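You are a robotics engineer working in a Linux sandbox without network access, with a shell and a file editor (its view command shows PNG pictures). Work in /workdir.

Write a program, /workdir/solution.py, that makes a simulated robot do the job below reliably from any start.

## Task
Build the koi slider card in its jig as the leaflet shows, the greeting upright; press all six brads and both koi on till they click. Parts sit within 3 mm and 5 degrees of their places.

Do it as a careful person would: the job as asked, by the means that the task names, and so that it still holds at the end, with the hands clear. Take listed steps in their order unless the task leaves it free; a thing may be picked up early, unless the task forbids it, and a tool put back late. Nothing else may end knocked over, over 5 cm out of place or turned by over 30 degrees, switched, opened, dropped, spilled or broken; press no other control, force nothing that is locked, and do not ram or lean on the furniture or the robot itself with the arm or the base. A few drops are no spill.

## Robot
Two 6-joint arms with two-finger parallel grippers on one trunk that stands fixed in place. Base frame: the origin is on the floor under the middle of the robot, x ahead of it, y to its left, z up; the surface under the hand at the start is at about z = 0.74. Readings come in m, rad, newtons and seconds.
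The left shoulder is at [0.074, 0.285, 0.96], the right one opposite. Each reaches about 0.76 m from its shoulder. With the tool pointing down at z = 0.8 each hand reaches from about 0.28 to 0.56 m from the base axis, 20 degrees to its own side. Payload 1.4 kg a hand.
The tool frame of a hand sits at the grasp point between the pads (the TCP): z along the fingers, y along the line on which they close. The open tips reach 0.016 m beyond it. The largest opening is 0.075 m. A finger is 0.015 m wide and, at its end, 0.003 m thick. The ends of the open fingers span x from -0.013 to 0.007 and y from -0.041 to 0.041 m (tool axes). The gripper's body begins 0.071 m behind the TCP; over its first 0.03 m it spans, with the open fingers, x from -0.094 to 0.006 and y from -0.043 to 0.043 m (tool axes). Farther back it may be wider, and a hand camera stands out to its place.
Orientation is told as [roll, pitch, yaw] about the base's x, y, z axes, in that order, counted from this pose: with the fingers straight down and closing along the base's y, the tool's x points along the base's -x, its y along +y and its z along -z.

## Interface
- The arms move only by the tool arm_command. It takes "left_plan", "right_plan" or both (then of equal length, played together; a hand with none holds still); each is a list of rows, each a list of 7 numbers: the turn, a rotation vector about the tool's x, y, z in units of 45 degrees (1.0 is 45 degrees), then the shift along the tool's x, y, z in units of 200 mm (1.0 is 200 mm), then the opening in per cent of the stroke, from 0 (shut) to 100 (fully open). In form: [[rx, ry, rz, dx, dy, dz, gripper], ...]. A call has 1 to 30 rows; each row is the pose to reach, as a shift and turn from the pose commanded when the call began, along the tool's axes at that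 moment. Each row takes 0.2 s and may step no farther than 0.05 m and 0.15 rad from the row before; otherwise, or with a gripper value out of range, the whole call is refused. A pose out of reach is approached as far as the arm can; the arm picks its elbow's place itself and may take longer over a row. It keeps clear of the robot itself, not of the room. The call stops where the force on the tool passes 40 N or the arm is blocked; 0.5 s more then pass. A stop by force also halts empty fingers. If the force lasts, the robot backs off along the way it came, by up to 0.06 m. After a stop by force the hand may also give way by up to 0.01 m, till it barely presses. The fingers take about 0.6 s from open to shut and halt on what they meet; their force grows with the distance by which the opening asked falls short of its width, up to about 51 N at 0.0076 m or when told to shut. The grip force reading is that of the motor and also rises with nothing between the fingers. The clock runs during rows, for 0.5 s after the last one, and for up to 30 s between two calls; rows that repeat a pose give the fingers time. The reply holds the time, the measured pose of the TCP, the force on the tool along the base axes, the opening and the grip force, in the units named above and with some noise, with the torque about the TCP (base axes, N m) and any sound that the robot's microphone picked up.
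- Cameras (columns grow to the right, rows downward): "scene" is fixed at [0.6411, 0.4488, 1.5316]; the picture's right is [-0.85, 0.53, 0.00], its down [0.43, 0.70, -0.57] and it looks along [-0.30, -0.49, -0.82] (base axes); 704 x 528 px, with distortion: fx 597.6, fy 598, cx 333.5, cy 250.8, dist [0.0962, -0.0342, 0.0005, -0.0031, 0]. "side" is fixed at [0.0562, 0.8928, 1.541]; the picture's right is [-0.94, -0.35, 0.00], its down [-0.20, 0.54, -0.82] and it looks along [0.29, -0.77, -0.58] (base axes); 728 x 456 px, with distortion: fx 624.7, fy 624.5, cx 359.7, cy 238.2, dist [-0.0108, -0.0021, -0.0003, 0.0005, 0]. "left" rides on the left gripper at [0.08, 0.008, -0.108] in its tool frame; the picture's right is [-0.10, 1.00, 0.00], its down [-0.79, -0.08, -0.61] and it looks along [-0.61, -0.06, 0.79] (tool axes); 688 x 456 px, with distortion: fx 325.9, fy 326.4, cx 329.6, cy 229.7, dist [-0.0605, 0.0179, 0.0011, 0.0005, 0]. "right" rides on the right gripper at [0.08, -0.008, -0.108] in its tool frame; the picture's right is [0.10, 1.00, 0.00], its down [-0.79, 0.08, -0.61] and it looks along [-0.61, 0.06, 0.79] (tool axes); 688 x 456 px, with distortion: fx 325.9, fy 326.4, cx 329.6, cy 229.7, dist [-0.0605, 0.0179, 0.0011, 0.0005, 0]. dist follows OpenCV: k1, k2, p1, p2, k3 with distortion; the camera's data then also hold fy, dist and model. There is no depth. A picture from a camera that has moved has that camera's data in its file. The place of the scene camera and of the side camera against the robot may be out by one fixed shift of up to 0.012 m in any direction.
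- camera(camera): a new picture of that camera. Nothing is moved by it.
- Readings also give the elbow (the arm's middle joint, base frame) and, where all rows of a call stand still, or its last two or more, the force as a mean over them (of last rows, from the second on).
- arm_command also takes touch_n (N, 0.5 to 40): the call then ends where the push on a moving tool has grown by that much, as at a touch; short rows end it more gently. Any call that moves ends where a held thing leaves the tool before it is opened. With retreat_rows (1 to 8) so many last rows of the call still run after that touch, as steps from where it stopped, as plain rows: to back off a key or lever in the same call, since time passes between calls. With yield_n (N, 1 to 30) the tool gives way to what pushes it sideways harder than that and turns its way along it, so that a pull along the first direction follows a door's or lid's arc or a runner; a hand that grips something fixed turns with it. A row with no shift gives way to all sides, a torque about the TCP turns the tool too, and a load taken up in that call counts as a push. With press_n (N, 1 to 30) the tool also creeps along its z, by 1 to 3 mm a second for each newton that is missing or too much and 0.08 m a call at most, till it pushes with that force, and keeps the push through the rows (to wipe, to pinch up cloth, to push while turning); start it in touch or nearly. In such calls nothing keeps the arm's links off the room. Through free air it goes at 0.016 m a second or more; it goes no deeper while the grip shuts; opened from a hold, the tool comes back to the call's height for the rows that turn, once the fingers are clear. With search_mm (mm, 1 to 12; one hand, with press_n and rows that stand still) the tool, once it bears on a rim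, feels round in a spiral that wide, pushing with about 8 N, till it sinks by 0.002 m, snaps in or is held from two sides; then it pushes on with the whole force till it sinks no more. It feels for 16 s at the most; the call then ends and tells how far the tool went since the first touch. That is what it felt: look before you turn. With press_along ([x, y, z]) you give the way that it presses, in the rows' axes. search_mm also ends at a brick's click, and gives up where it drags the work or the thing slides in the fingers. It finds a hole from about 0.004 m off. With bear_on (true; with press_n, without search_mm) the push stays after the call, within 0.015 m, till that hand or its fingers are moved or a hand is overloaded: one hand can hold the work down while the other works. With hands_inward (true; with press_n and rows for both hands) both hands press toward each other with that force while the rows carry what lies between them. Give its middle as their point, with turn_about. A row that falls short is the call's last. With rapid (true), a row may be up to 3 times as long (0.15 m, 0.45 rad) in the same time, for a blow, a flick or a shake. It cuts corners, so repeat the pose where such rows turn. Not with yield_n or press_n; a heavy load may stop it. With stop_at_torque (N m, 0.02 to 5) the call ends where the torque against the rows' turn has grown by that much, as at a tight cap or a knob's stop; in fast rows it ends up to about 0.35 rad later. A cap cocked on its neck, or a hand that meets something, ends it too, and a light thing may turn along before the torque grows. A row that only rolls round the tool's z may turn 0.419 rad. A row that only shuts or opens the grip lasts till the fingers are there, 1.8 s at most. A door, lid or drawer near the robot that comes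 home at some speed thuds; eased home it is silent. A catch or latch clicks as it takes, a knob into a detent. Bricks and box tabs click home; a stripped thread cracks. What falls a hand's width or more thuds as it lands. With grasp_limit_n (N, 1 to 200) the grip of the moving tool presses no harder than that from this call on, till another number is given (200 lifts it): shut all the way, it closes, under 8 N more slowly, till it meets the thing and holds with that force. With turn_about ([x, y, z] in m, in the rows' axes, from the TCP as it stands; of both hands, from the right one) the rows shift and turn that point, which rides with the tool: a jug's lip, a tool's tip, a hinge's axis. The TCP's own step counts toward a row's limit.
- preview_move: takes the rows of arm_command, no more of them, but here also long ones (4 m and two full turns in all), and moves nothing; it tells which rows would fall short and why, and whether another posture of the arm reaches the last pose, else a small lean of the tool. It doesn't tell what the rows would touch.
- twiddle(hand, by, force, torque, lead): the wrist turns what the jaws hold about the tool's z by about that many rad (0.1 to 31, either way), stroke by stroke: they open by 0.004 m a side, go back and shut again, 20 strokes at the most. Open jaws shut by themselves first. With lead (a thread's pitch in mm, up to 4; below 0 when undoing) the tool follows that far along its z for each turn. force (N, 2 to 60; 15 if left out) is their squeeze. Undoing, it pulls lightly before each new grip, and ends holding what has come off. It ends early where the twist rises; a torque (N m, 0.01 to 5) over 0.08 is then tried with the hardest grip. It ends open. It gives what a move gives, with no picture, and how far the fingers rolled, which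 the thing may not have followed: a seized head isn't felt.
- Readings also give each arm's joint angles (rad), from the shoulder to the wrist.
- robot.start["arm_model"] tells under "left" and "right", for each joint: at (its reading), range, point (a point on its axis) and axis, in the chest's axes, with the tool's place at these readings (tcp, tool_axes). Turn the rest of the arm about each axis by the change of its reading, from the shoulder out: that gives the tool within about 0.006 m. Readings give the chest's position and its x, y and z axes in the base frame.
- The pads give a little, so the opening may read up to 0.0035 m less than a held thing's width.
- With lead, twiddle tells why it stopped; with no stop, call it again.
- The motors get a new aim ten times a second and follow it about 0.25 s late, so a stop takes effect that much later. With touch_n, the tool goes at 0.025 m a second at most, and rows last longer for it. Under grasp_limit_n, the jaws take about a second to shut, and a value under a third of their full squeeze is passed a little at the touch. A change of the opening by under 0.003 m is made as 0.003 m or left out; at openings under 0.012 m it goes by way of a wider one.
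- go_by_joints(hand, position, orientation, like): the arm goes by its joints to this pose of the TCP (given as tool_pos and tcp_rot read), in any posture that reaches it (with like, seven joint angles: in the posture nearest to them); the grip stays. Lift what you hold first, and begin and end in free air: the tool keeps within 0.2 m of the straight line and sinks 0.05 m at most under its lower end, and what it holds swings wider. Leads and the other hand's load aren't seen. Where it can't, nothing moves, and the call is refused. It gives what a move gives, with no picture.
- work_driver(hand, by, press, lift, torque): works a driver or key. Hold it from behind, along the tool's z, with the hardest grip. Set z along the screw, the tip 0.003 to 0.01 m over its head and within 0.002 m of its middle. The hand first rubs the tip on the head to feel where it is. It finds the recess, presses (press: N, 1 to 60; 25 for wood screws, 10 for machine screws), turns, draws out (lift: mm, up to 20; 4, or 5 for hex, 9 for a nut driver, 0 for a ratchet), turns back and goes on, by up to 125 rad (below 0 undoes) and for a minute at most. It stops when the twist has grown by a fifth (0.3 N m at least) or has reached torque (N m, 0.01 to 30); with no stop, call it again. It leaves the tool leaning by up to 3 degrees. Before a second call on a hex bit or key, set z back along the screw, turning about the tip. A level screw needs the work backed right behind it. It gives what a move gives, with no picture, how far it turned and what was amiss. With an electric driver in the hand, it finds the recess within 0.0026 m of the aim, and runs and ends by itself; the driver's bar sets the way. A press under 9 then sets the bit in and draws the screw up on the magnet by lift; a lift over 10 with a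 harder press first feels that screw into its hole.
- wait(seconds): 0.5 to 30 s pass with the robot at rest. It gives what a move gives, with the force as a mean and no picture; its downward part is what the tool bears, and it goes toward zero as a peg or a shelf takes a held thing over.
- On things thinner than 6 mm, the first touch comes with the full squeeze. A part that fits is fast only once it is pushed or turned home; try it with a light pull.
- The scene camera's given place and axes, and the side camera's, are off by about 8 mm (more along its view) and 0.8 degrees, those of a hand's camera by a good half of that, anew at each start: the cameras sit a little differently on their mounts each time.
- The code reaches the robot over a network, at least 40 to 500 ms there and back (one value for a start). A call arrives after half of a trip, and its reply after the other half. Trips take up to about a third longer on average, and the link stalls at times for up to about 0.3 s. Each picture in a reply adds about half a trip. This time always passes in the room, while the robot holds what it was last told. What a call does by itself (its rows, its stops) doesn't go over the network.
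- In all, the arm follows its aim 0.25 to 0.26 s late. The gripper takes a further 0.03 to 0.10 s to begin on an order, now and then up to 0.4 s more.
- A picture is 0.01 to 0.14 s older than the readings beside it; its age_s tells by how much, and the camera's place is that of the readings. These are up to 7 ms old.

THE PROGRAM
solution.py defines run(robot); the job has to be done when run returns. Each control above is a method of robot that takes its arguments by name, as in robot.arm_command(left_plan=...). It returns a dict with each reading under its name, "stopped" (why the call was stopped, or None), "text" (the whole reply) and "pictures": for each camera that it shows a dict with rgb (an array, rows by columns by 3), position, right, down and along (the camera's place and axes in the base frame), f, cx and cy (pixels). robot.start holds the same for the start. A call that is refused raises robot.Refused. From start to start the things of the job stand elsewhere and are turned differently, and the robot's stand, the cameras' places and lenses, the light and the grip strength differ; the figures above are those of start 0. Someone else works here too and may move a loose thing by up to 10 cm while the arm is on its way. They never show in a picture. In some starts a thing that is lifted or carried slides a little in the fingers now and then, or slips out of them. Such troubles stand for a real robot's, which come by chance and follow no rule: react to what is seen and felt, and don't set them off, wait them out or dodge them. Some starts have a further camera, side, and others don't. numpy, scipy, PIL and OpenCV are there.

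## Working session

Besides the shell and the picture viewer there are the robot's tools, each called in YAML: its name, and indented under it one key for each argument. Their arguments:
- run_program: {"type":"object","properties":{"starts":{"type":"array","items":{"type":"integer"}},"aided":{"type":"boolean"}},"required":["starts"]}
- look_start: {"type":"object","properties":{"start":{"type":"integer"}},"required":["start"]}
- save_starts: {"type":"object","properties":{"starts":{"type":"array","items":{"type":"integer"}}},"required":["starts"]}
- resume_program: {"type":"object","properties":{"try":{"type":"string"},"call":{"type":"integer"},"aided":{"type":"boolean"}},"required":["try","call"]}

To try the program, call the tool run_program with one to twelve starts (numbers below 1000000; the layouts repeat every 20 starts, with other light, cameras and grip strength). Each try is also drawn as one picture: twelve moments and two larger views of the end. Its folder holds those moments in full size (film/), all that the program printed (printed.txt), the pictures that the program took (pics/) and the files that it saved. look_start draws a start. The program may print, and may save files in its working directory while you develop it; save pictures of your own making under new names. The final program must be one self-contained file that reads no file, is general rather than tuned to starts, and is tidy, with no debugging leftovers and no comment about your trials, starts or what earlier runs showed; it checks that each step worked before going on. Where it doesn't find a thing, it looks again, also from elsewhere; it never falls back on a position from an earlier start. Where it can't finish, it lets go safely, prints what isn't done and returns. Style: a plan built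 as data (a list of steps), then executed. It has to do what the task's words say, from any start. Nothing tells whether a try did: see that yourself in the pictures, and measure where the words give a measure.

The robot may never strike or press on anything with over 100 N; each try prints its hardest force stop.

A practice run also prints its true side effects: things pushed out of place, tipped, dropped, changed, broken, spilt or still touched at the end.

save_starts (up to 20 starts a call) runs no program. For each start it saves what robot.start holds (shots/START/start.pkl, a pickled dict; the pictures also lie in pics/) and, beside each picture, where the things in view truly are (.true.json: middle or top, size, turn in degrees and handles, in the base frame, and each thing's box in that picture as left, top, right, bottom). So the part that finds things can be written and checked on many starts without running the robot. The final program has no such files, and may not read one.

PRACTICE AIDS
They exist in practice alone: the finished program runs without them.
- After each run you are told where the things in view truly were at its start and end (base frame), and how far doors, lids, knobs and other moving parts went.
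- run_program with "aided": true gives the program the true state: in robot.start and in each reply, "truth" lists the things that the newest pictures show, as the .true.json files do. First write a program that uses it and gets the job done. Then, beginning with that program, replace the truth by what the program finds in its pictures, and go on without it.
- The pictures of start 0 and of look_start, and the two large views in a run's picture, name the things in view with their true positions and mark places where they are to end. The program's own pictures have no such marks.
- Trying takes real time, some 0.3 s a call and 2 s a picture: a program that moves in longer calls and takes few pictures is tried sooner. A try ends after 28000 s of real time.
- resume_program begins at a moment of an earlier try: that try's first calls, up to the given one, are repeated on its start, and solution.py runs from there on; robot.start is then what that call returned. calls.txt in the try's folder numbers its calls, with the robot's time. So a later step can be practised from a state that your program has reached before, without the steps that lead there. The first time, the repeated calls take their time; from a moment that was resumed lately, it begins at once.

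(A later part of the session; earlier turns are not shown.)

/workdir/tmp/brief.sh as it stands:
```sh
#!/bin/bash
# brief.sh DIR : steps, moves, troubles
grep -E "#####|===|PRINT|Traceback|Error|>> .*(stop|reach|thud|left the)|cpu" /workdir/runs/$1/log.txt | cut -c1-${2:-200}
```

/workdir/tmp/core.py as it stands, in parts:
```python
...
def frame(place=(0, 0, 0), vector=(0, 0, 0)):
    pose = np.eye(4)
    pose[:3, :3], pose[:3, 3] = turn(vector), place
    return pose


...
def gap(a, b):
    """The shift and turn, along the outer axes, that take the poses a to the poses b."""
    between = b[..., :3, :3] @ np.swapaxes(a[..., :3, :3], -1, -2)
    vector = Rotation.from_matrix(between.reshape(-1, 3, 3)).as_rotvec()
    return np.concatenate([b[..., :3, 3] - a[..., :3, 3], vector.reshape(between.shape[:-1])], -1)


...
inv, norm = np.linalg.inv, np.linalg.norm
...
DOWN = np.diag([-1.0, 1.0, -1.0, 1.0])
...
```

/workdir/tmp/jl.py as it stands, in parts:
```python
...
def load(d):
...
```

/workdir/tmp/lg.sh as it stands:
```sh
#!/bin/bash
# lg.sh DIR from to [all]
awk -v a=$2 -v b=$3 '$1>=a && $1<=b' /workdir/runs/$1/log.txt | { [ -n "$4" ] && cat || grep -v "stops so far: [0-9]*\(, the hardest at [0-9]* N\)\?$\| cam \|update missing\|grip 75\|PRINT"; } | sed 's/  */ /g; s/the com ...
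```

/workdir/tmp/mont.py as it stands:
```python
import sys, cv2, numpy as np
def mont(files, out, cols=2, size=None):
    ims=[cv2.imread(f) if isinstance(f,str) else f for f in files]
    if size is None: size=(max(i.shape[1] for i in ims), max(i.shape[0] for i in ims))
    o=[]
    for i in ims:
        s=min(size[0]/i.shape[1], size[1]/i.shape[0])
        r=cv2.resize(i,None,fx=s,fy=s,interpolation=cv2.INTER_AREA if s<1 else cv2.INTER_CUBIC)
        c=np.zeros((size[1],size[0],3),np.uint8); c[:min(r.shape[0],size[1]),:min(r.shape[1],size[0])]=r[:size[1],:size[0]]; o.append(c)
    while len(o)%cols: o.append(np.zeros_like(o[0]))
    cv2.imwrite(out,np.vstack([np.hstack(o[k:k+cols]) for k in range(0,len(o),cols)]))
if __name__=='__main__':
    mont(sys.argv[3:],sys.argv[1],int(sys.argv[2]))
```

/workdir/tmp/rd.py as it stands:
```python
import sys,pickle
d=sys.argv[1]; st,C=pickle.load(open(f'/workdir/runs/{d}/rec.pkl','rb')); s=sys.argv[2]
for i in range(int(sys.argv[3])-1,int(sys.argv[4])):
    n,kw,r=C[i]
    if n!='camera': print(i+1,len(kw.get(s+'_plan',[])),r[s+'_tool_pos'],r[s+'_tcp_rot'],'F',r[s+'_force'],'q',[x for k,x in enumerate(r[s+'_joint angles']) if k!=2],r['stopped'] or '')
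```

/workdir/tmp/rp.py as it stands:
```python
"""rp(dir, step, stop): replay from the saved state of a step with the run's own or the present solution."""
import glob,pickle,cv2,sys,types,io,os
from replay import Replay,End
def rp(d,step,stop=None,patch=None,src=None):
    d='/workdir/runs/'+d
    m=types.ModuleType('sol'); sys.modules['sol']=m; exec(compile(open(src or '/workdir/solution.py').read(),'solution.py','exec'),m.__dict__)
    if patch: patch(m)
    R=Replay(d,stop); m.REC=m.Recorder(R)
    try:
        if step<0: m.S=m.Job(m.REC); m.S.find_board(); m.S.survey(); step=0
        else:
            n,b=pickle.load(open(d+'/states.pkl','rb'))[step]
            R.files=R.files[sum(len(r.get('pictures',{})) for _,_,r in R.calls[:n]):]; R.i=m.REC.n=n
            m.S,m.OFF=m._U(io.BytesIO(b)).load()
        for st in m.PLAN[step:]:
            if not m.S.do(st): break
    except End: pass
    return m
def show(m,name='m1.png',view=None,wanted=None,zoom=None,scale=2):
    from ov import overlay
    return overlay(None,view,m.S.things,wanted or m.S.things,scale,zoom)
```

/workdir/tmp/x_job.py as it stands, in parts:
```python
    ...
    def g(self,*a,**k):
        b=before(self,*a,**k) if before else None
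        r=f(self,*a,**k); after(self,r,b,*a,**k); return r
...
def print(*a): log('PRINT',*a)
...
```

```bash
cd /workdir/tmp; ./lg.sh 041_start163 632 743 a | cut -c1-170| head -90; cat vw.py
```

```text
632 sweep miss [-1.1 -0.1 1.7 -0.9 -3.3 -1.4] F [2.1, 0.2, -0.5]
636 cam left seen 242 sup 0.64 model err [0.2 0.3 0.4 0.6 -1.4 0.6] local err [0.2 0.3 0.4]
636 update missing ['blue band']
638 cam left seen 177 sup 0.76 model err [-0.8 -0.1 -0.4 -1 2.4 0.3] local err [-0.8 -0.1 -0.4]
638 update missing ['blue band']
640 cam left seen 97 sup 0.51 model err [-0.1 0.1 0 -0.1 0.8 0.3] local err [-0.1 0.1 0]
640 update missing ['blue band']
642 cam left seen 430 sup 0.68 model err [0.4 0.3 0.1 2.1 -1.2 0.6] local err [0.4 0.3 0.1]
642 update missing ['blue band']
644 update missing ['blue band']
646 cam left seen 314 sup 0.77 model err [0.3 -0.4 0 -0.9 -0.8 -0.5] local err [0.3 -0.4 0]
646 update missing ['banner']
646 === blue band left at [-152.4 383.5 0 0 0 -0.8] SEAT cost 2.40 grip [-151.7 435.9 14.7 0 30 89.2] seat [-44 0 7 0 0 0] release [-44 52.4 21.7 0 30
648 fit blue band seen 77 sup 0.01 [-152.5 383.9 0 0 0 0.3] mv [0 0.4 0 0 0 19.9] 
648 update missing ['blue band', 'banner']
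648 PRINT lay blue band on the near strip: the blue band is not where it was
649 grip 70.4 width 40.6 force 0.0
650 grip 75 width 40.6 force 0.1
653 cam left seen 176 sup 0.68 model err [-0.6 2 0.2 0.4 -0.2 0.5] local err [-0.6 2 0.2]
653 update missing ['blue band', 'banner']
655 cam left seen 68 sup 1.00 model err [0.5 2 -0.3 4.8 -1 -2.4] local err [0.5 2 -0.3]
655 update missing ['blue band', 'banner']
657 update missing ['blue band', 'banner']
659 cam left seen 419 sup 0.72 model err [0.3 0.1 0.1 0.9 -1.1 0.5] local err [0.3 0.1 0.1]
659 update missing ['blue band']
661 update missing ['blue band']
663 cam left seen 302 sup 0.75 model err [0.3 -0.5 0.1 -1.6 -1.2 -0.8] local err [0.3 -0.5 0.1]
663 update missing ['blue band', 'banner']
665 cam left seen 114 sup 0.77 model err [0.1 0.2 0.3 1.2 -0.5 0] local err [0.1 0.2 0.3]
665 update missing ['blue band', 'banner']
667 cam left seen 123 sup 0.74 model err [0.1 -0.2 0 -1 -0.3 -0.1] local err [0.1 -0.2 0]
667 update missing ['blue band', 'banner']
669 update missing ['blue band', 'banner']
671 cam left seen 212 sup 0.75 model err [0.2 0.1 0.1 0.3 -1.5 -0.1] local err [0.2 0.1 0.1]
671 update missing ['blue band']
673 update missing ['blue band']
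675 cam left seen 313 sup 0.88 model err [0.3 0.2 -0.2 0.9 -0.4 1.9] local err [0.3 0.2 -0.2]
675 update missing ['blue band']
677 update missing ['blue band']
681 cam right seen 407 sup 0.78 model err [0 -0.2 0.2 -0.7 -0.8 -0.4] local err [0 -0.2 0.2]
681 update missing ['blue band']
683 cam right seen 481 sup 0.79 model err [-0.1 0 -0.2 -0.2 0.8 0.5] local err [-0.1 0 -0.2]
683 update missing ['blue band']
685 cam right seen 383 sup 0.82 model err [0.5 0.3 0.1 1.4 -1.9 0] local err [0.5 0.3 0.1]
685 update missing ['blue band']
687 cam right seen 111 sup 0.99 model err [0 -0.2 0.2 -0.8 -0.3 -0.3] local err [0 -0.2 0.2]
687 update missing ['blue band']
689 cam right seen 123 sup 0.93 model err [0.1 0.3 0 1.6 -0.8 0] local err [0.1 0.3 0]
689 update missing ['blue band']
691 cam right seen 347 sup 0.63 model err [-0.4 0.3 0.1 0.7 1.1 0.3] local err [-0.4 0.3 0.1]
691 update missing ['blue band']
693 cam right seen 207 sup 0.82 model err [0.6 -0.1 0.2 -0.2 -1.8 -1.8] local err [0.6 -0.1 0.2]
693 update missing ['blue band']
695 cam right seen 450 sup 0.61 model err [-0.3 0.1 0.1 0.5 0.8 0.7] local err [-0.3 0.1 0.1]
695 update missing ['blue band']
697 cam right seen 286 sup 0.90 model err [0.1 -0.4 0 -0.7 -0.2 -1.5] local err [0.1 -0.4 0]
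697 update missing ['blue band']
699 cam right seen 236 sup 0.91 model err [0.2 0.1 -0.1 0.4 -0.5 0.6] local err [0.2 0.1 -0.1]
699 update missing ['blue band']
701 cam right seen 405 sup 0.78 model err [0 -0.4 0.1 -1.1 -0.4 -1] local err [0 -0.4 0.1]
701 update missing ['blue band']
703 cam right seen 485 sup 0.80 model err [-0.2 0.2 -0.2 0.2 1 0.7] local err [-0.2 0.2 -0.2]
703 update missing ['blue band']
705 cam right seen 384 sup 0.83 model err [0.4 0.2 0 0.9 -1.3 0] local err [0.4 0.2 0]
705 update missing ['blue band']
707 cam right seen 112 sup 1.00 model err [-0.3 -0.2 0.1 -0.6 0.9 -0.5] local err [-0.3 -0.2 0.1]
707 update missing ['blue band']
709 cam right seen 125 sup 0.96 model err [0.2 0.2 0 1.3 -1.1 0] local err [0.2 0.2 0]
709 update missing ['blue band']
711 cam right seen 348 sup 0.64 model err [-0.4 0.1 0 0 1.3 0.2] local err [-0.4 0.1 0]
711 update missing ['blue band']
713 cam right seen 206 sup 0.79 model err [0.5 -0.3 0.1 -0.6 -1.3 -2.1] local err [0.5 -0.3 0.1]
713 update missing ['blue band']
714 >> heard: thud
715 cam right seen 456 sup 0.60 model err [-0.3 0 0 0.1 0.9 0.5] local err [-0.3 0 0]
715 update missing ['blue band']
717 cam right seen 286 sup 0.91 model err [0.1 -0.2 -0.1 -0.3 0.2 -1.6] local err [0.1 -0.2 -0.1]
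717 update missing ['blue band']
719 cam right seen 230 sup 0.90 model err [0.1 0.1 0 0.3 -0.4 0.4] local err [0.1 0.1 0]
719 update missing ['blue band']
723 cam left seen 408 sup 0.85 model err [0.4 0.2 0.1 1 -1.4 0.9] local err [0.4 0.2 0.1]
723 update missing ['blue band']
725 cam left seen 452 sup 0.76 model err [-0.4 -0.6 -0.3 -0.9 1.1 -2.3] local err [-0.4 -0.6 -0.3]
725 update missing ['blue band']
727 cam left seen 249 sup 0.89 model err [0.3 -0.4 0 -1.1 -1.1 -0.7] local err [0.3 -0.4 0]
727 update missing ['blue band']
729 cam left seen 111 sup 0.96 model err [-0.1 0.2 0.2 0.8 0.5 0.3] local err [-0.1 0.2 0.2]
729 update missing ['blue band']
731 cam left seen 119 sup 0.99 model err [0 -0.1 0 -0.8 -0.1 0.1] local err [0 -0.1 0]
731 update missing ['blue band']
"""vw.py DIR step calls [crop radius px] : overlays of looks as they stand at the next call"""
from rp import *
import numpy as np
from ov import overlay
from mont import mont
d,step,calls=sys.argv[1],int(sys.argv[2]),eval(sys.argv[3]); R=int(sys.argv[4]) if len(sys.argv)>4 else 0; out={}
def patch(m):
    op=m.Arm.picture; state={}
    def pic(self):
        v=op(self); state.update(v=v,n=m.REC.n,a=self); return v
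    m.Arm.picture=pic; og=m.Recorder.__getattr__
    def ga(s,name):
        if state.get('n') in calls and state['n'] not in out:
            im=overlay(m,state['v'],m.S.things,None,max(1,200//R) if R else 1,(m.put(state['a'].tool,(0,0,14)),R) if R else None); cv2.putText(im,str(state['n']),(5,20),0,0.7,(0,255,255),2); out[state['n']]=im
        return og(s,name)
    m.Recorder.__getattr__=ga
m=rp(d,step,max(calls)+1,patch,src=None if os.environ.get('NEW') else f'/workdir/runs/{d}/solution.py'); mont([out[c] for c in calls if c in out],'m1.png',3 if R else 2)
if os.environ.get('LOG'): print('\n'.join(l for l in m.LOG if int(l.split()[0]) in calls))
```

View /workdir/runs/041_start163/film.png

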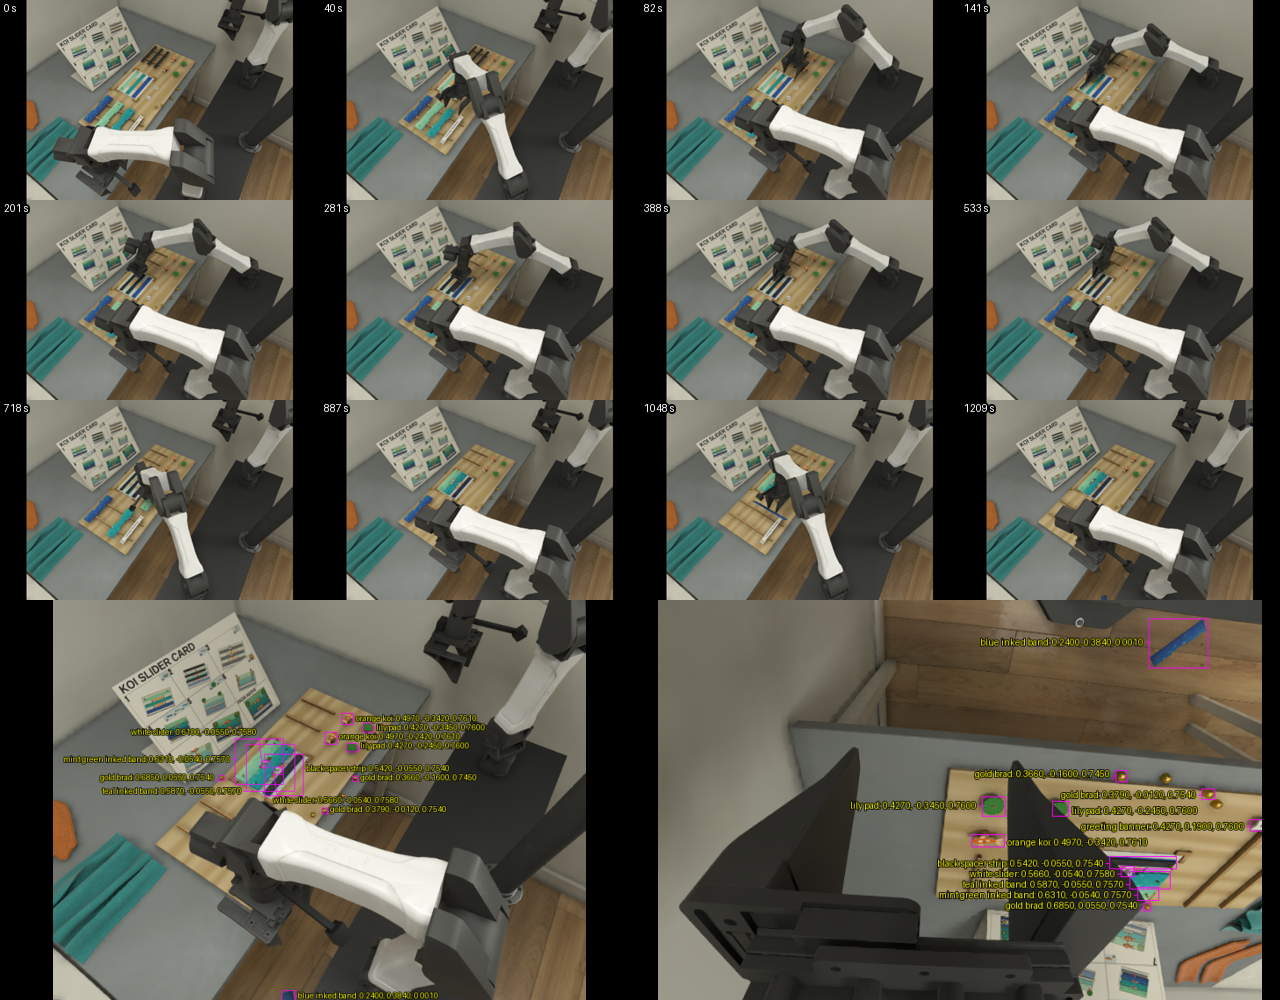

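```bash
cd /workdir/tmp; ./brief.sh 041_start183 210 | sed -n '/step 7/,$p' | sed 's/ seat .*release/ rel/' | head -60; ./lg.sh 041_start183 1465 1632 | head -100
```

```text
410 ##### step 7 blue band on the near strip
410 === blue band left at [61.4 245.1 10 0 0 -0.1] SHOVE cost -4.30 grip [88.2 245 20.6 0 -40 -0.1] rel [18.2 245.1 20.6 0 -40 -0.1] 1.2s
443 === blue band left at [2.9 247.8 10.1 0 0 -0.5] SEAT cost 2.06 grip [2 313.7 23.4 6.9 -29.8 -94] rel [-45.6 65.9 20.3 6.9 -29.8 -93.5] 9.1s
478 ##### step 8 lily pad on the far left pin
478 === lily pad left at [-161.1 -189.7 10 0 0 0] SEAT cost 1.72 grip [-169.1 -183.3 23.4 0 -50 -38.6] rel [35.9 80.5 23.4 0 -50 -38.6] 4.2s
512 ##### step 9 lily pad on the far right pin
512 === lily pad right at [-160.8 -290.4 10 0 0 0] SEAT cost 0.99 grip [-166.6 -291.7 25.6 0 -30 12.9] rel [38.2 -75.3 25.6 0 -30 12.9] 1.6s
549 ##### step 10 banner on the near pins
549 === banner right at [-162.7 246.2 10 0 0 -0.9] SEAT cost 1.29 grip [-162.8 238 24.7 0 -40 89.1] rel [-44 -8.2 24.7 0 -40 90] 1.9s
584 ##### step 11 brad on the far left pin
584 === brad left at [-208.4 42.3 0 0 0 0] SEAT cost 1.12 grip [-214.2 48.1 17.9 0 -40 -45] rel [36.9 78.1 30.9 0 -40 -30] 8.0s
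623    >> stops so far: 1 | stopped in row 6 (left hand): the arm was blocked; the commanded pose is now the measured one
624    >> stops so far: 1
624 PRINT press brad on the far left pin: the brad does not click
625    >> stops so far: 1
626    >> stops so far: 1
627    >> stops so far: 1
628    >> stops so far: 1
629    >> stops so far: 1
631    >> stops so far: 1
632    >> stops so far: 1
633    >> stops so far: 1
634    >> stops so far: 1
635    >> stops so far: 1
636    >> stops so far: 1
637    >> stops so far: 1
639    >> stops so far: 1
640    >> stops so far: 1
641    >> stops so far: 1
642    >> stops so far: 1
643    >> stops so far: 1
644    >> stops so far: 1
645    >> stops so far: 1
646    >> stops so far: 1
646 === brad left at [-208.6 42.9 -0.4 0 0 0] SEAT cost 1.50 grip [-215.9 50.2 16.2 0 -50 -45] rel [34 76.7 29.6 0 -50 -15] 11.0s
647    >> stops so far: 1
649    >> stops so far: 1
651    >> stops so far: 1
652 === brad left at [-209.2 41.8 0 0 0 0] SEAT cost 1.50 grip [-216.6 49.1 16.6 0 -50 -45] rel [34 76.7 29.6 0 -50 -15] 10.4s
653    >> stops so far: 1
655    >> stops so far: 1
656    >> stops so far: 1
657    >> stops so far: 1
658    >> stops so far: 1
660    >> stops so far: 1
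661    >> stops so far: 1
662    >> stops so far: 1
663    >> stops so far: 1
664    >> stops so far: 1
665    >> stops so far: 1
667    >> stops so far: 1
668    >> stops so far: 1
669    >> stops so far: 1
671    >> stops so far: 1
672    >> stops so far: 1
673    >> stops so far: 1
674    >> stops so far: 1
675    >> stops so far: 1
677    >> stops so far: 1
678    >> stops so far: 1
1471 lower left 1.9 calls 9 miss [-0.1 -0.3 -1.9 -3.5 5.5 -0.2] lag 12.8 Fz 3.2
1472 grip 0 width 12.4 force 59.8
1473 press 10 F [0.9, 0.2, 8.1] tool [-45.7 -71.2 30.5 0.2 -0.1 120.2] w 12.4
1474 press 14 F [2.3, 0.3, 11.9] tool [-46.5 -71.1 29.3 -0.4 -0.1 120.2] w 12.4
1475 press 17 F [-1.2, -0.8, 13.9] tool [-47.2 -71 27.8 -0.5 0 120.2] w 12.4
1477 grip 26.4 width 26.4 force 0.0
1479 ##### step 17 koi on the far slider
1485 located True slider [21 1.2 3 0 0 0] T [1 -0.2 0] y-134 t0
1485 === koi right at [-90.2 -291.1 8 0 0 0.9] SEAT cost 2.01 grip [-93 -302.6 27.2 13.8 29.3 -82.3] seat [21 1.2 10.5 0 0 0] release [18.1 -10.2 29.7
1487 fit koi seen 120 sup 0.92 [-90 -290.8 8 0 0 0.6] mv [0.2 0.3 0 0 0 -5.8] T [0.1 0.9 -0.1] y-90 t0
1491 lower left -0.1 calls 4 miss [0.7 -0.1 0.1 -6.2 -5.1 3] lag 6.1 Fz 0.3
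1492 fit koi seen 120 sup 0.88 [-90.1 -290.7 8.1 0 0 0.5] mv [0 0.1 0.1 0 0 -0.9] T [0.1 0.8 -0.1] y-90 t0
1496 lower left 0.3 calls 4 miss [0.2 -0.1 -0.3 0.1 -0.7 -0.2] lag 6.5 Fz 1.2
1497 >> stops so far: 8 | stopped in row 1 (right hand): the held thing left the tool; 
1498 grip 9.1 width 10.0 force 0.0
1508 located True slider [21.2 1.4 3 0 0 0] T [0.8 -0.4 0] y-134 t0
1508 === koi right at [-90.1 -190.4 8 0 0 0.4] SEAT cost 2.02 grip [-93 -201.8 27.2 13.8 29.3 -82.7] seat [21.2 1.4 10.5 0 0 0] release [18.2 -10 29.7
1510 fit koi seen 120 sup 0.89 [-90.1 -190.9 8 0 0 0.4] mv [0 -0.5 0 0 0 0] T [0.1 1 -0.1] y-90 t0
1514 lower left -2.4 calls 4 miss [0.3 0.4 2.4 -3 -5.3 2.5] lag 3.3 Fz -0.8
1515 fit koi seen 120 sup 0.87 [-90.3 -191.3 8.1 0 0 0.2] mv [-0.1 -0.4 0.1 0 0 -4] T [0.3 1.4 -0.1] y-90 t0
1519 lower left -0.4 calls 4 miss [0.8 -0.2 0.4 3.1 -3.1 2.2] lag 4.5 Fz 0.1
1520 grip 0 width 21.8 force 29.8
1521 fit koi seen 120 sup 0.87 [-91.8 -190.5 9.1 0 0 -0.2] mv [-1.5 0.8 0 -0.2 -0.1 -6.3] T [0.8 0.6 -0.1] y-91 t0
1525 fit koi seen 133 sup 0.84 [22.6 -0.8 48.6 -0.1 -0.7 0.2] mv [0 0 0.2 -0.1 -0.1 2.1] T [0.4 -0.2 0.4] y-90 t1
1530 lower left -1.7 calls 5 miss [0.6 0.1 1.7 0.1 -2.9 2.7] lag 3.9 Fz -0.4
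1531 fit koi seen 153 sup 0.86 [20.4 1.4 24.5 0 0.2 -0.1] mv [0 0.1 0.1 -0.1 0 0.4] T [0.6 0.7 -0.5] y-91 t0
1539 lower left 5.1 calls 8 miss [-1.8 -0.8 -5.1 -7.9 12.8 -5.1] lag 12.6 Fz 2.3
1541 fit koi seen 133 sup 0.83 [19.5 1.2 30.4 0 0.4 0.3] mv [0 -0.1 0.1 0 0 1] T [0.5 0.9 -0.4] y-90 t1
1545 lower left 0.1 calls 4 miss [-0.1 -0.2 -0.1 -2.6 4.9 0.2] lag 6.8 Fz 0.4
1546 fit koi seen 134 sup 0.82 [21.5 1.6 26.3 0.1 -0.3 0] mv [0 0 0.1 0 -0.1 0.2] T [0.5 0.5 -0.3] y-91 t0
1557 lower left 1.4 calls 11 miss [-1.6 -1.3 -1.4 -5 11.2 1.6] lag 14.8 Fz 2.5
1558 grip 0 width 21.3 force 57.8
1559 press 10 F [0.7, 0.1, 9.3] tool [20.1 -11.6 25.7 13.6 28.7 -83.4] w 21.3
1560 press 14 F [-1.0, -0.2, 12.7] tool [19.3 -12.7 23.6 13 28.3 -83.8] w 21.3
1561 >> stops so far: 9 | stopped in row 5 (right hand): the arm was blocked (hand on something outside); 
1568 fit koi seen 81 sup 0.90 [-88.8 -191.3 43.5 -0.3 0.3 0.2] mv [0 -0.2 0.1 0.1 0 -0.6] T [0.8 1.4 -1.5] y-90 t1
1574 lower left -0.7 calls 6 miss [-0.3 -0.2 0.7 -2 2.4 -0.2] lag 5.6 Fz 0.4
1575 fit koi seen 81 sup 0.84 [-89.8 -191.2 21.5 0.1 -0.2 0.1] mv [0 0 0 0.1 -0.1 -1.2] T [0.9 0.3 -0.5] y-90 t0
1581 lower left 0.5 calls 6 miss [-1.1 -0.4 -0.5 -6.6 7.5 -1.9] lag 7.7 Fz 1.5
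1582 grip 39.3 width 39.3 force 0.0
1590 located True slider [19.9 4.1 3 0 0 0] T [1.1 -0.1 0] y-151 t0
1590 === koi right at [-90.3 -191.3 8.1 0 0 0.2] SEAT cost 2.62 grip [-93.2 -202.7 27.3 13.8 29.3 -83] seat [19.9 4.1 10.5 0 0 0] release [16.9 -7.3 2
1592 fit koi seen 120 sup 0.88 [-88.6 -191 8.2 0 0 0.3] mv [1.7 0.4 0.1 0 0 1.5] T [0.6 1.1 -0.3] y-90 t0
1596 lower left -1.2 calls 4 miss [0.4 -0.1 1.2 -5.7 -7.8 0.8] lag 4.8 Fz 0.6
1597 fit koi seen 120 sup 0.88 [-88.7 -190.9 8.3 0 0 0] mv [-0.1 0.1 0.1 0 0 -5.6] T [0.7 1 -0.3] y-90 t0
1601 lower left -0.2 calls 4 miss [0.4 -0.2 0.2 -5.1 -1.4 1] lag 5.3 Fz 1.0
1602 grip 0 width 21.8 force 29.3
1603 fit koi seen 120 sup 0.88 [-88.7 -190.8 9.4 0 0 -0.2] mv [0 0.1 0.1 0 -0.1 -2.3] T [0.7 0.9 -0.4] y-91 t0
1607 fit koi seen 132 sup 0.87 [22.5 3.2 49.3 0 -0.8 0.3] mv [-0.1 -0.1 0.1 -0.1 -0.1 2.6] T [0.6 0.8 -0.4] y-90 t0
1613 lower left -5.4 calls 6 miss [0.8 0.2 5.4 4.3 -4.5 -2.9] lag 3.4 Fz -1.1
1614 fit koi seen 135 sup 0.82 [18.5 3.6 20.6 -0.3 0.3 0.2] mv [0 0.1 0.1 0 -0.1 -0.2] T [0.5 0.5 -1.6] y-90 t1
1622 lower left 1.9 calls 8 miss [-2.2 -0.4 -1.9 -6.2 12.5 1.9] lag 12.8 Fz 1.1
1623 grip 0 width 21.3 force 57.7
1624 press 10 F [1.1, 0.0, 9.6] tool [18.8 -9.1 26.1 14.2 29 -83.2] w 21.3
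1625 press 14 F [-3.7, -0.7, 13.1] tool [16.9 -9.5 23.9 13.6 28.3 -83.6] w 21.3
1626 >> heard: snap | stops so far: 10 | stopped in row 5 (right hand): the arm was blocked (hand on something outside); 
1628 fit koi seen 173 sup 0.63 [24.2 7.1 10.5 0 0 0.1] mv [1 0 0 0 0 2.3] T [-0.2 2 4.5] y-90 t1
1630 fit koi seen 167 sup 0.60 [22.4 2.4 10.5 0 0 0.1] mv [0.1 0.1 0 0 0 1.5] T [-1.4 3.7 4.5] y-90 t1
```

```bash
cd /workdir/tmp; sed -i 's/| cut -c1-\${2:-200}/| grep -v ">> stops so far: [0-9]*$" | cut -c1-${2:-200}/' brief.sh; ./lg.sh 041_start183 1626 1680 a | grep -v "stops so far: [0-9]*$" | head -40; python3 rd.py 041_start183 right 1620 1660 | head -50; python3 vw.py 041_start183 17 '[1614,1628,1630,1632]'
```

```text
1626 >> heard: snap | stops so far: 10 | stopped in row 5 (right hand): the arm was blocked (hand on something outside); 
1628 fit koi seen 173 sup 0.63 [24.2 7.1 10.5 0 0 0.1] mv [1 0 0 0 0 2.3] T [-0.2 2 4.5] y-90 t1
1630 fit koi seen 167 sup 0.60 [22.4 2.4 10.5 0 0 0.1] mv [0.1 0.1 0 0 0 1.5] T [-1.4 3.7 4.5] y-90 t1
1632 PRINT press koi on the far slider: the board is not in sight
1638 fit koi seen 81 sup 0.31 [-91.3 -191.8 40.5 -0.4 1 0] mv [-0.2 -0.2 0 0 -0.2 0.7] T [-0.7 0.9 3.5] y-91 t0
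1638 fit koi seen 81 sup 0.44 [-91.4 -192.2 40.8 -0.6 1 0.1] mv [-0.2 -0.6 0.3 -3.7 -0.2 2.8] T [-0.7 1.2 3.3] y-91 t0
1638 fit koi seen 0 sup 0.00 [-91.3 -190.6 41 4.5 1 1.1] mv [0 0 0 0 0 0] T [-0.8 0.1 2.8] y-91 t0
1638 fit koi seen 0 sup 0.00 [-91.1 -192.6 40.1 -5.3 1 -1.2] mv [0 0 0 0 0 0] T [-1 1.3 4.2] y-91 t0
1638 fit koi seen 0 sup 0.00 [-91.4 -189.7 41.5 9.4 0.8 2.2] mv [0 0 0 0 0 0] T [-0.6 -0.4 2] y-91 t0
1638 fit koi seen 0 sup 0.00 [-91 -193.6 39.8 -10.2 0.9 -2.4] mv [0 0 0 0 0 0] T [-1.2 2 4.8] y-91 t0
1638 fit koi seen 0 sup 0.00 [-91.5 -188.9 42.2 14.3 0.5 3.3] mv [0 0 0 0 0 0] T [-0.4 -0.9 1.2] y-91 t0
1638 fit koi seen 0 sup 0.00 [-91 -194.7 39.6 -15 0.7 -3.5] mv [0 0 0 0 0 0] T [-1.3 2.7 5.3] y-91 t0
1638 fit koi seen 0 sup 0.00 [-91.7 -188.1 42.9 19.1 0.2 4.4] mv [0 0 0 0 0 0] T [-0.2 -1.2 0.4] y-91 t0
1638 fit koi seen 0 sup 0.00 [-91 -195.8 39.4 -19.9 0.3 -4.6] mv [0 0 0 0 0 0] T [-1.4 3.5 5.8] y-91 t0
1643 lower left 0.6 calls 5 miss [0.2 -0.1 -0.6 -1.6 -1 -0.9] lag 4.5 Fz -0.6
1644 fit koi seen 81 sup 0.36 [-88.9 -190.9 23 0.1 0 0.1] mv [0 -0.2 0.1 0 -0.1 1] T [-0.1 1 3] y-91 t1
1644 fit koi seen 81 sup 0.49 [-89 -191.3 23.4 0 0 0.1] mv [-0.1 -0.5 0.5 -0.7 -0.1 1.2] T [0 1.3 2.6] y-91 t1
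1644 fit koi seen 0 sup 0.00 [-89 -189.8 23.4 5 0 1.2] mv [0 0 0 0 0 0] T [0.1 0.3 2.4] y-91 t1
1644 fit koi seen 0 sup 0.00 [-88.8 -191.7 22.5 -4.8 0 -1.1] mv [0 0 0 0 0 0] T [-0.3 1.5 3.7] y-91 t1
1644 fit koi seen 0 sup 0.00 [-89.1 -188.9 23.9 9.8 -0.2 2.3] mv [0 0 0 0 0 0] T [0.2 -0.2 1.6] y-91 t1
1644 fit koi seen 0 sup 0.00 [-88.7 -192.8 22.2 -9.7 -0.1 -2.3] mv [0 0 0 0 0 0] T [-0.4 2.1 4.3] y-91 t1
1644 fit koi seen 0 sup 0.00 [-89.3 -188 24.6 14.7 -0.5 3.4] mv [0 0 0 0 0 0] T [0.4 -0.6 0.8] y-91 t1
1644 fit koi seen 0 sup 0.00 [-88.7 -193.8 22 -14.5 -0.3 -3.4] mv [0 0 0 0 0 0] T [-0.5 2.9 4.9] y-91 t1
1644 fit koi seen 0 sup 0.00 [-89.4 -187.2 25.3 19.5 -0.8 4.5] mv [0 0 0 0 0 0] T [0.6 -1 0] y-91 t1
1644 fit koi seen 0 sup 0.00 [-88.7 -194.9 21.9 -19.4 -0.6 -4.5] mv [0 0 0 0 0 0] T [-0.6 3.6 5.3] y-91 t1
1649 lower left 9.1 calls 5 miss [-1.4 -0.9 -9.1 -16.4 9.8 1.6] lag 14.6 Fz 2.5
1650 grip 39.3 width 39.3 force 0.0
1652 grip 75 width 75.0 force 0.1
1658 located False slider [19.9 4.1 3 0 0 0] 
1658 === koi right at [-88.7 -190.9 8.3 0 0 0] SEAT cost 2.72 grip [-91.6 -203.1 27.5 -15.5 -39 99.9] seat [19.9 4.1 10.5 0 0 0] release [17 -8.1 29.7
1660 PRINT press koi on the far slider: the board is not in sight
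1661 grip 75 width 75.0 force 0.2
1662 grip 75 width 75.0 force 0.1
1668 located False slider [19.9 4.1 3 0 0 0] 
1668 === koi right at [-90.1 -290.7 8.1 0 0 0.5] SEAT cost 2.83 grip [-92.9 -303 27.3 -15.5 -39 100.4] seat [19.9 4.1 10.5 0 0 0] release [17 -8.1 29.
1670 PRINT press koi on the far slider: the board is not in sight
1671 grip 75 width 75.0 force 0.2
1672 grip 75 width 75.0 force 0.1
1678 located False slider [19.9 4.1 3 0 0 0] 
1678 === koi right at [-88.7 -190.9 8.3 0 0 0] SEAT cost 3.08 grip [-91.6 -203.1 27.5 -15.5 -39 99.9] seat [19.9 4.1 10.5 0 0 0] release [17 -8.1 29.7
1620 3 [0.6087, -0.0637, 0.7844] [0.218, 0.571, -1.511] F [-0.1, -0.1, 0.5] q [0.208, 1.225, 0.918, 0.656, 1.059, 1.874] 
1621 3 [0.6092, -0.0636, 0.7839] [0.22, 0.571, -1.509] F [-2.1, 0.2, 1.5] q [0.208, 1.229, 0.916, 0.653, 1.059, 1.874] 
1622 3 [0.61, -0.0634, 0.7836] [0.227, 0.572, -1.506] F [-1.1, -0.4, 1.1] q [0.208, 1.229, 0.918, 0.646, 1.058, 1.874] 
1623 1 [0.61, -0.0629, 0.7836] [0.225, 0.576, -1.506] F [-2.8, -0.7, 1.6] q [0.208, 1.23, 0.915, 0.648, 1.054, 1.874] 
1624 10 [0.609, -0.0652, 0.7796] [0.218, 0.558, -1.514] F [1.1, 0.0, 9.6] q [0.208, 1.234, 0.916, 0.654, 1.072, 1.871] 
1625 6 [0.6071, -0.0655, 0.7773] [0.208, 0.546, -1.52] F [-3.7, -0.7, 13.1] q [0.209, 1.234, 0.916, 0.663, 1.082, 1.871] 
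1626 5 [0.6107, -0.0609, 0.7863] [0.236, 0.579, -1.499] F [-1.3, -0.2, 1.0] q [0.211, 1.225, 0.92, 0.637, 1.054, 1.876] stopped in row 5 (right hand): the arm was blocked (hand on something outside); the commanded pose is now the measured one
1627 2 [0.6107, -0.061, 0.7859] [0.237, 0.576, -1.499] F [-0.8, 0.3, 1.5] q [0.211, 1.225, 0.92, 0.637, 1.058, 1.876] 
1629 10 [0.6088, -0.0656, 0.7862] [0.237, 0.569, -1.501] F [1.7, 0.1, 0.8] q [0.204, 1.208, 0.949, 0.63, 1.061, 1.868] 
1631 5 [0.6088, -0.0681, 0.7862] [0.237, 0.567, -1.499] F [1.5, 0.5, 0.5] q [0.201, 1.204, 0.955, 0.63, 1.061, 1.862] 
1633 5 [0.607, -0.0719, 0.7862] [0.218, 0.534, -1.52] F [0.8, 0.5, -1.4] q [0.202, 1.196, 0.953, 0.663, 1.094, 1.862] 
1634 3 [0.6064, -0.076, 0.7993] [0.203, 0.482, -1.54] F [5.7, 2.4, -3.9] q [0.208, 1.168, 0.923, 0.742, 1.147, 1.864] 
1635 3 [0.6037, -0.077, 0.7983] [0.185, 0.478, -1.547] F [1.8, 0.1, -2.9] q [0.206, 1.169, 0.923, 0.756, 1.147, 1.862] 
1636 3 [0.5991, -0.0785, 0.8137] [0.159, 0.473, -1.561] F [0.6, 0.3, -2.0] q [0.206, 1.141, 0.904, 0.826, 1.147, 1.862] 
1637 11 [0.4962, -0.262, 0.8142] [0.22, 0.555, -1.52] F [0.9, -0.1, -2.6] q [-0.209, 0.768, 1.665, 0.613, 0.984, 1.401] 
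1639 4 [0.4991, -0.2622, 0.8135] [0.246, 0.557, -1.506] F [-1.5, 0.1, -2.2] q [-0.211, 0.77, 1.672, 0.585, 0.977, 1.4] 
1640 4 [0.4987, -0.2618, 0.8091] [0.248, 0.555, -1.505] F [0.1, 0.3, -1.0] q [-0.211, 0.778, 1.679, 0.567, 0.977, 1.401] 
1641 4 [0.4978, -0.2608, 0.804] [0.244, 0.562, -1.504] F [-0.4, 0.1, -1.2] q [-0.209, 0.791, 1.682, 0.555, 0.972, 1.4] 
1642 4 [0.4982, -0.2611, 0.7995] [0.241, 0.564, -1.508] F [-0.9, 0.7, -0.5] q [-0.211, 0.805, 1.679, 0.55, 0.972, 1.401] 
1643 3 [0.4982, -0.2612, 0.7964] [0.241, 0.562, -1.508] F [-0.2, 0.1, -0.6] q [-0.209, 0.812, 1.681, 0.539, 0.972, 1.401] 
1645 3 [0.4986, -0.2607, 0.7933] [0.241, 0.564, -1.508] F [-0.3, 0.1, 0.1] q [-0.209, 0.82, 1.681, 0.532, 0.972, 1.403] 
1646 3 [0.4989, -0.2612, 0.7922] [0.241, 0.564, -1.508] F [-0.5, -0.1, 0.2] q [-0.211, 0.824, 1.679, 0.529, 0.97, 1.403] 
1647 3 [0.4997, -0.2603, 0.7918] [0.243, 0.569, -1.517] F [0.0, -0.8, 1.0] q [-0.209, 0.822, 1.686, 0.517, 0.967, 1.415] 
1648 3 [0.4996, -0.2605, 0.7915] [0.25, 0.569, -1.508] F [-0.9, 0.2, 1.4] q [-0.209, 0.824, 1.686, 0.515, 0.965, 1.407] 
1649 3 [0.4998, -0.2603, 0.7913] [0.255, 0.576, -1.504] F [-0.6, 0.6, 2.5] q [-0.213, 0.826, 1.688, 0.508, 0.956, 1.407] 
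1650 1 [0.5035, -0.2603, 0.7933] [0.272, 0.578, -1.491] F [0.0, -0.5, 2.7] q [-0.211, 0.829, 1.677, 0.504, 0.949, 1.403] 
1651 4 [0.5036, -0.2595, 0.8239] [0.272, 0.593, -1.491] F [3.6, -0.7, -1.1] q [-0.213, 0.764, 1.658, 0.592, 0.935, 1.403] 
1652 1 [0.5036, -0.2598, 0.8237] [0.274, 0.595, -1.49] F [0.2, 1.3, 0.1] q [-0.215, 0.766, 1.658, 0.59, 0.934, 1.401] 
1653 21 [0.5756, -0.0691, 0.8328] [0.072, -0.503, 0.438] F [-1.3, -0.4, -0.4] q [0.396, 0.983, 0.998, 0.661, 1.478, -0.035] 
1655 22 [0.577, -0.0392, 0.8343] [-0.068, 0.465, 2.524] F [-1.5, -0.2, 0.3] q [0.649, 1.131, 0.827, 0.963, 1.988, -1.937] 
1657 25 [0.572, -0.051, 0.8323] [0.077, -0.482, -0.079] F [0.1, -0.1, -0.4] q [0.468, 1.035, 0.888, 0.761, 1.747, 0.487] 
1659 17 [0.4942, -0.2601, 0.8223] [-0.232, -0.724, 1.669] F [-0.9, 0.2, 0.6] q [-0.093, 0.635, 1.703, 0.661, 0.827, -1.616] 
```

View /workdir/tmp/m1.png

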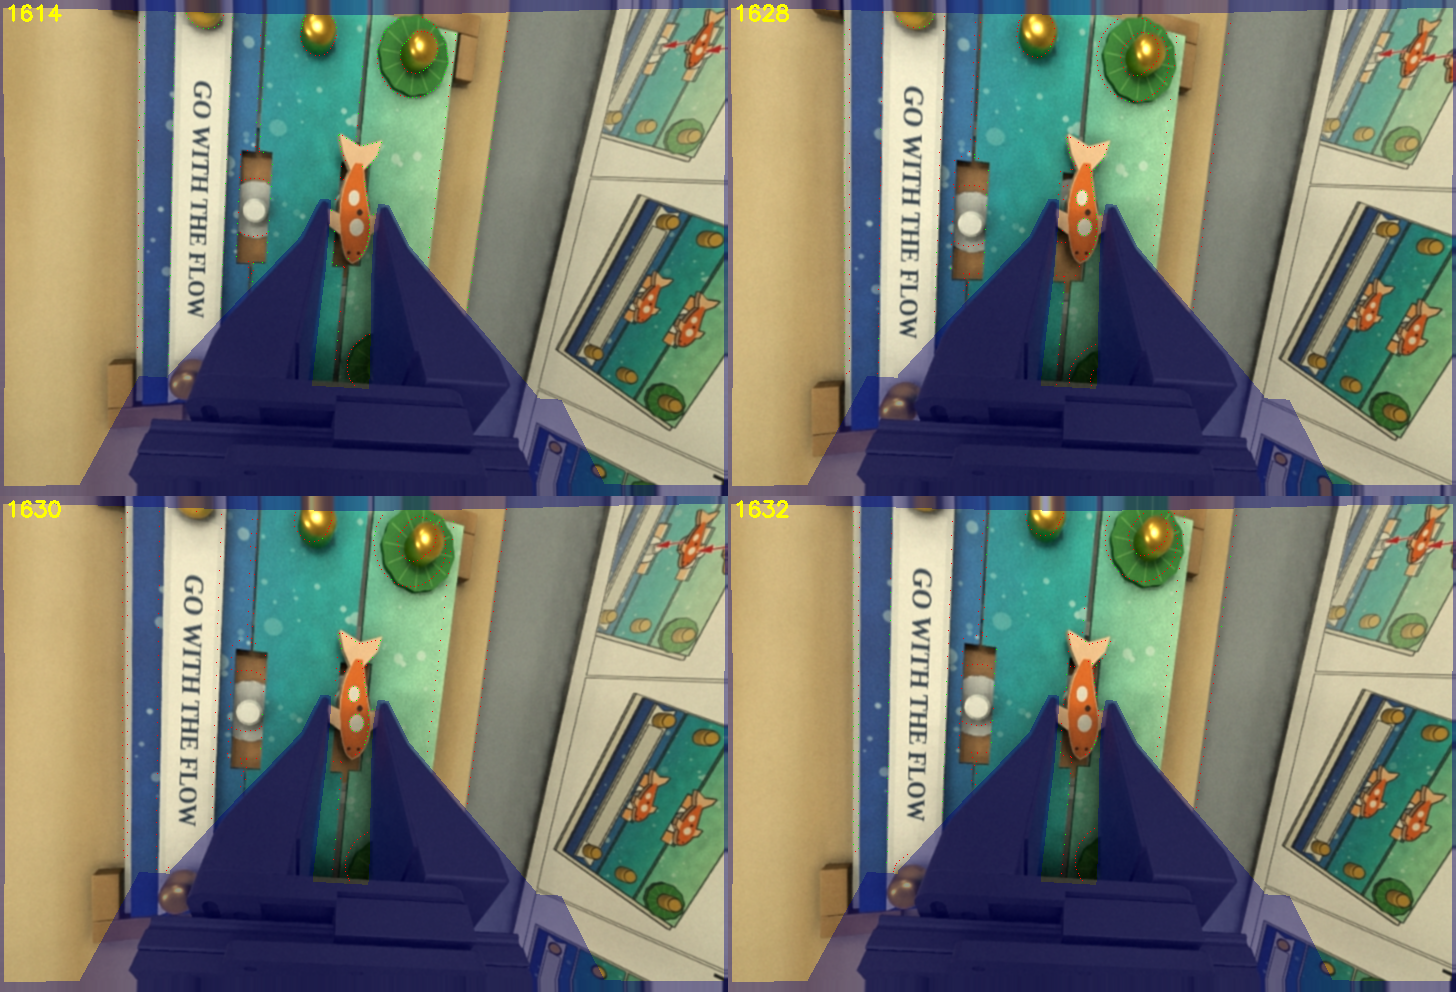

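```bash
cd /workdir/tmp; cat > blk.py <<'E'
import pickle,glob,sys,numpy as np
from core import *
np.set_printoptions(precision=1,suppress=True,linewidth=170)
def rd(r,s): return frame(np.array(r[s+'_tool_pos'])*1000,Rotation.from_euler('xyz',r[s+'_tcp_rot']).as_rotvec())@DOWN
ok=[]
for d in sorted(glob.glob('/workdir/runs/0[34][179]_start*')):
    try: st,calls=pickle.load(open(d+'/rec.pkl','rb'))
    except Exception: continue
    cmd={s:rd(st,s) for s in('left','right')}; prev=st
    for n,(name,kw,r) in enumerate(calls,1):
        if name=='arm_command':
            s='left' if 'left_plan' in kw else 'right'; rows=np.array(kw[s+'_plan'])
            P=[cmd[s]@frame(x[3:6]*200,x[:3]*np.pi/4) for x in rows]
            if r['stopped']:
                if 'blocked' in r['stopped']:
                    k=int(r['stopped'].split('row ')[1].split()[0]) if 'row ' in r['stopped'] else -1
                    a=rd(prev,s); g0=gap(a,cmd[s]); g=gap(a,P[k-1]); g2=gap(a,P[-1])
                    print(d[-12:],n,'row %d/%d'%(k,len(P)),'lag before %.0f at stop %.0f end %.0f'%(norm(g0[:3]),norm(g[:3]),norm(g2[:3])),'rot %.2f'%norm(g[3:]),'F',prev[s+'_force'],'moved',gap(a,rd(r,s))[:3],r.get('heard'),r['stopped'][30:75])
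                cmd[s]=rd(r,s)
            else:
                cmd[s]=P[-1]; g=gap(rd(r,s),cmd[s])
                if norm(g[:3])>45: ok.append((round(norm(g[:3])),round(norm(g[3:]),2),r[s+'_force'][2]))
            prev=r
ok.sort(); print(len(ok),ok[-40:])
E
python3 blk.py
```

```text
031_start108 657 row 5/5 lag before 114 at stop 139 end 139 rot 0.40 F [-1.5, -1.1, 14.1] moved [4.  1.2 4.5] snap  the arm was blocked; the commanded pose is n
031_start108 816 row 4/4 lag before 104 at stop 125 end 125 rot 0.37 F [-0.4, 0.2, 16.0] moved [2.2 2.5 6.4] snap  the arm was blocked; the commanded pose is n
031_start110 700 row 7/7 lag before 91 at stop 132 end 132 rot 0.35 F [0.4, 0.7, 8.9] moved [1.4 0.9 4. ] snap  the arm was blocked; the commanded pose is n
031_start119 886 row 4/4 lag before 106 at stop 124 end 124 rot 0.34 F [0.4, 0.0, 17.1] moved [1.7 4.3 4.2] snap  the arm was blocked (hand on something outsi
037_start124 812 row 4/4 lag before 97 at stop 119 end 119 rot 0.34 F [1.0, 0.8, 12.9] moved [3.1 3.6 4.5] snap  the arm was blocked (hand on something outsi
037_start129 662 row 5/5 lag before 108 at stop 133 end 133 rot 0.39 F [0.6, -1.1, 13.1] moved [ 3.9 -0.6  4.5] snap the arm was blocked (hand on something outsid
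037_start130 635 row 4/4 lag before 117 at stop 139 end 139 rot 0.39 F [0.0, -1.2, 16.3] moved [ 3.1 -3.5 11.7] None  the arm was blocked (hand on something outsi
037_start131 571 row 6/6 lag before 88 at stop 127 end 127 rot 0.35 F [-0.9, -0.7, 10.5] moved [1.8 0.7 2.6] snap  the arm was blocked; the commanded pose is n
037_start131 794 row 6/6 lag before 87 at stop 122 end 122 rot 0.34 F [-2.1, 2.9, 9.7] moved [ 2.4 -1.4  3.1] None the arm was blocked; the commanded pose is no
037_start131 863 row 6/6 lag before 69 at stop 104 end 104 rot 0.30 F [0.9, -1.3, 9.0] moved [ 2.4 -0.9  2.8] None the arm was blocked; the commanded pose is no
037_start131 929 row 6/6 lag before 68 at stop 103 end 103 rot 0.29 F [1.5, -0.8, 9.2] moved [ 1.7 -1.7  2.7] None the arm was blocked; the commanded pose is no
039_start144 810 row 4/4 lag before 96 at stop 118 end 118 rot 0.34 F [-1.2, -0.5, 13.2] moved [3.  3.6 4.9] snap  the arm was blocked (hand on something outsi
039_start148 757 row 4/4 lag before 120 at stop 141 end 141 rot 0.40 F [0.8, 0.1, 17.4] moved [2.2 3.3 7.8] snap  the arm was blocked; the commanded pose is n
041_start183 623 row 6/6 lag before 90 at stop 129 end 129 rot 0.35 F [-0.1, 0.3, 8.1] moved [ 2.  -1.4  3.9] None the arm was blocked; the commanded pose is no
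041_start183 704 row 13/13 lag before 6 at stop 93 end 93 rot 0.26 F [-4.6, 1.6, 3.8] moved [-0.5 -0.5  1.6] None  the arm was blocked; the commanded pose is n
041_start183 767 row 13/13 lag before 7 at stop 93 end 93 rot 0.26 F [-1.8, 1.1, 2.9] moved [-0.7 -0.7  1.1] None  the arm was blocked; the commanded pose is n
041_start183 836 row 14/14 lag before 13 at stop 110 end 110 rot 0.29 F [-4.2, -2.4, 3.9] moved [-0.5  0.7  0.8] None : the arm was blocked; the commanded pose is 
041_start183 904 row 7/7 lag before 86 at stop 129 end 129 rot 0.36 F [2.2, 0.4, 8.4] moved [2.  0.5 4.2] None  the arm was blocked; the commanded pose is n
041_start183 972 row 7/7 lag before 82 at stop 123 end 123 rot 0.34 F [0.7, 0.5, 9.0] moved [0.5 2.3 4.5] None  the arm was blocked; the commanded pose is n
041_start183 1040 row 6/6 lag before 81 at stop 120 end 120 rot 0.32 F [-0.1, 0.4, 8.2] moved [ 1.5 -1.9  2.7] snap the arm was blocked; the commanded pose is no
041_start183 1087 row 5/5 lag before 90 at stop 114 end 114 rot 0.31 F [0.8, -0.7, 12.8] moved [3.1 0.6 3.5] snap  the arm was blocked (hand on something outsi
041_start183 1561 row 5/5 lag before 105 at stop 130 end 130 rot 0.36 F [-1.0, -0.2, 12.7] moved [3.2 4.8 9.6] None  the arm was blocked (hand on something outsi
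041_start183 1626 row 5/5 lag before 91 at stop 116 end 116 rot 0.32 F [-3.7, -0.7, 13.1] moved [3.6 4.6 9. ] snap  the arm was blocked (hand on something outsi
041_start186 808 row 6/6 lag before 91 at stop 129 end 129 rot 0.35 F [1.5, 0.1, 10.3] moved [ 1.9 -0.6  3.4] None the arm was blocked; the commanded pose is no
041_start186 873 row 13/13 lag before 6 at stop 93 end 93 rot 0.26 F [-2.6, 0.7, 4.0] moved [-0.6 -0.5  1.5] None  the arm was blocked; the commanded pose is n
041_start186 941 row 7/7 lag before 88 at stop 131 end 131 rot 0.37 F [0.2, 1.0, 7.3] moved [ 2.7 -1.   4.3] None the arm was blocked; the commanded pose is no
041_start186 1013 row 14/14 lag before 15 at stop 109 end 109 rot 0.29 F [-3.5, -2.3, 3.3] moved [-0.7  1.3  0.9] None : the arm was blocked; the commanded pose is 
041_start186 1081 row 6/6 lag before 77 at stop 115 end 115 rot 0.31 F [1.2, -0.3, 8.5] moved [ 2.2 -0.9  3.6] None the arm was blocked; the commanded pose is no
041_start186 1150 row 6/6 lag before 72 at stop 110 end 110 rot 0.31 F [1.4, -1.8, 7.3] moved [1.7 0.7 3. ] snap the arm was blocked; the commanded pose is no
041_start186 1240 row 6/6 lag before 73 at stop 109 end 109 rot 0.31 F [0.9, -0.4, 8.6] moved [ 2.6 -0.3  3.2] None the arm was blocked; the commanded pose is no
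041_start186 1313 row 5/5 lag before 98 at stop 122 end 122 rot 0.35 F [1.3, -0.6, 13.0] moved [ 4.  -0.1  4.1] snap the arm was blocked; the commanded pose is no
512 [(104, np.float64(0.29), 18.9), (104, np.float64(0.3), 16.0), (105, np.float64(0.27), 18.8), (105, np.float64(0.28), 16.2), (105, np.float64(0.28), 16.7), (105, np.float64(0.29), 12.7), (106, np.float64(0.28), 17.1), (107, np.float64(0.29), 13.6), (107, np.float64(0.3), 14.6), (107, np.float64(0.31), 14.3), (107, np.float64(0.31), 27.1), (108, np.float64(0.3), 16.5), (108, np.float64(0.31), 16.4), (108, np.float64(0.32), 13.1), (109, np.float64(0.23), 29.0), (114, np.float64(0.31), 20.3), (114, np.float64(0.32), 14.1), (114, np.float64(0.32), 17.0), (114, np.float64(0.33), 17.8), (115, np.float64(0.32), 22.1), (116, np.float64(0.31), 20.3), (116, np.float64(0.31), 20.8), (116, np.float64(0.33), 17.1), (117, np.float64(0.33), 16.3), (119, np.float64(0.36), 16.0), (120, np.float64(0.32), 15.7), (120, np.float64(0.32), 16.3), (120, np.float64(0.32), 16.6), (120, np.float64(0.33), 17.4), (121, np.float64(0.34), 16.5), (122, np.float64(0.32), 19.6), (122, np.float64(0.33), 19.5), (130, np.float64(0.35), 23.6), (131, np.float64(0.35), 23.6), (131, np.float64(0.36), 24.6), (133, np.float64(0.36), 22.4), (141, np.float64(0.39), 27.5), (143, np.float64(0.4), 27.5), (145, np.float64(0.39), 26.6), (146, np.float64(0.4), 27.1)]
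```

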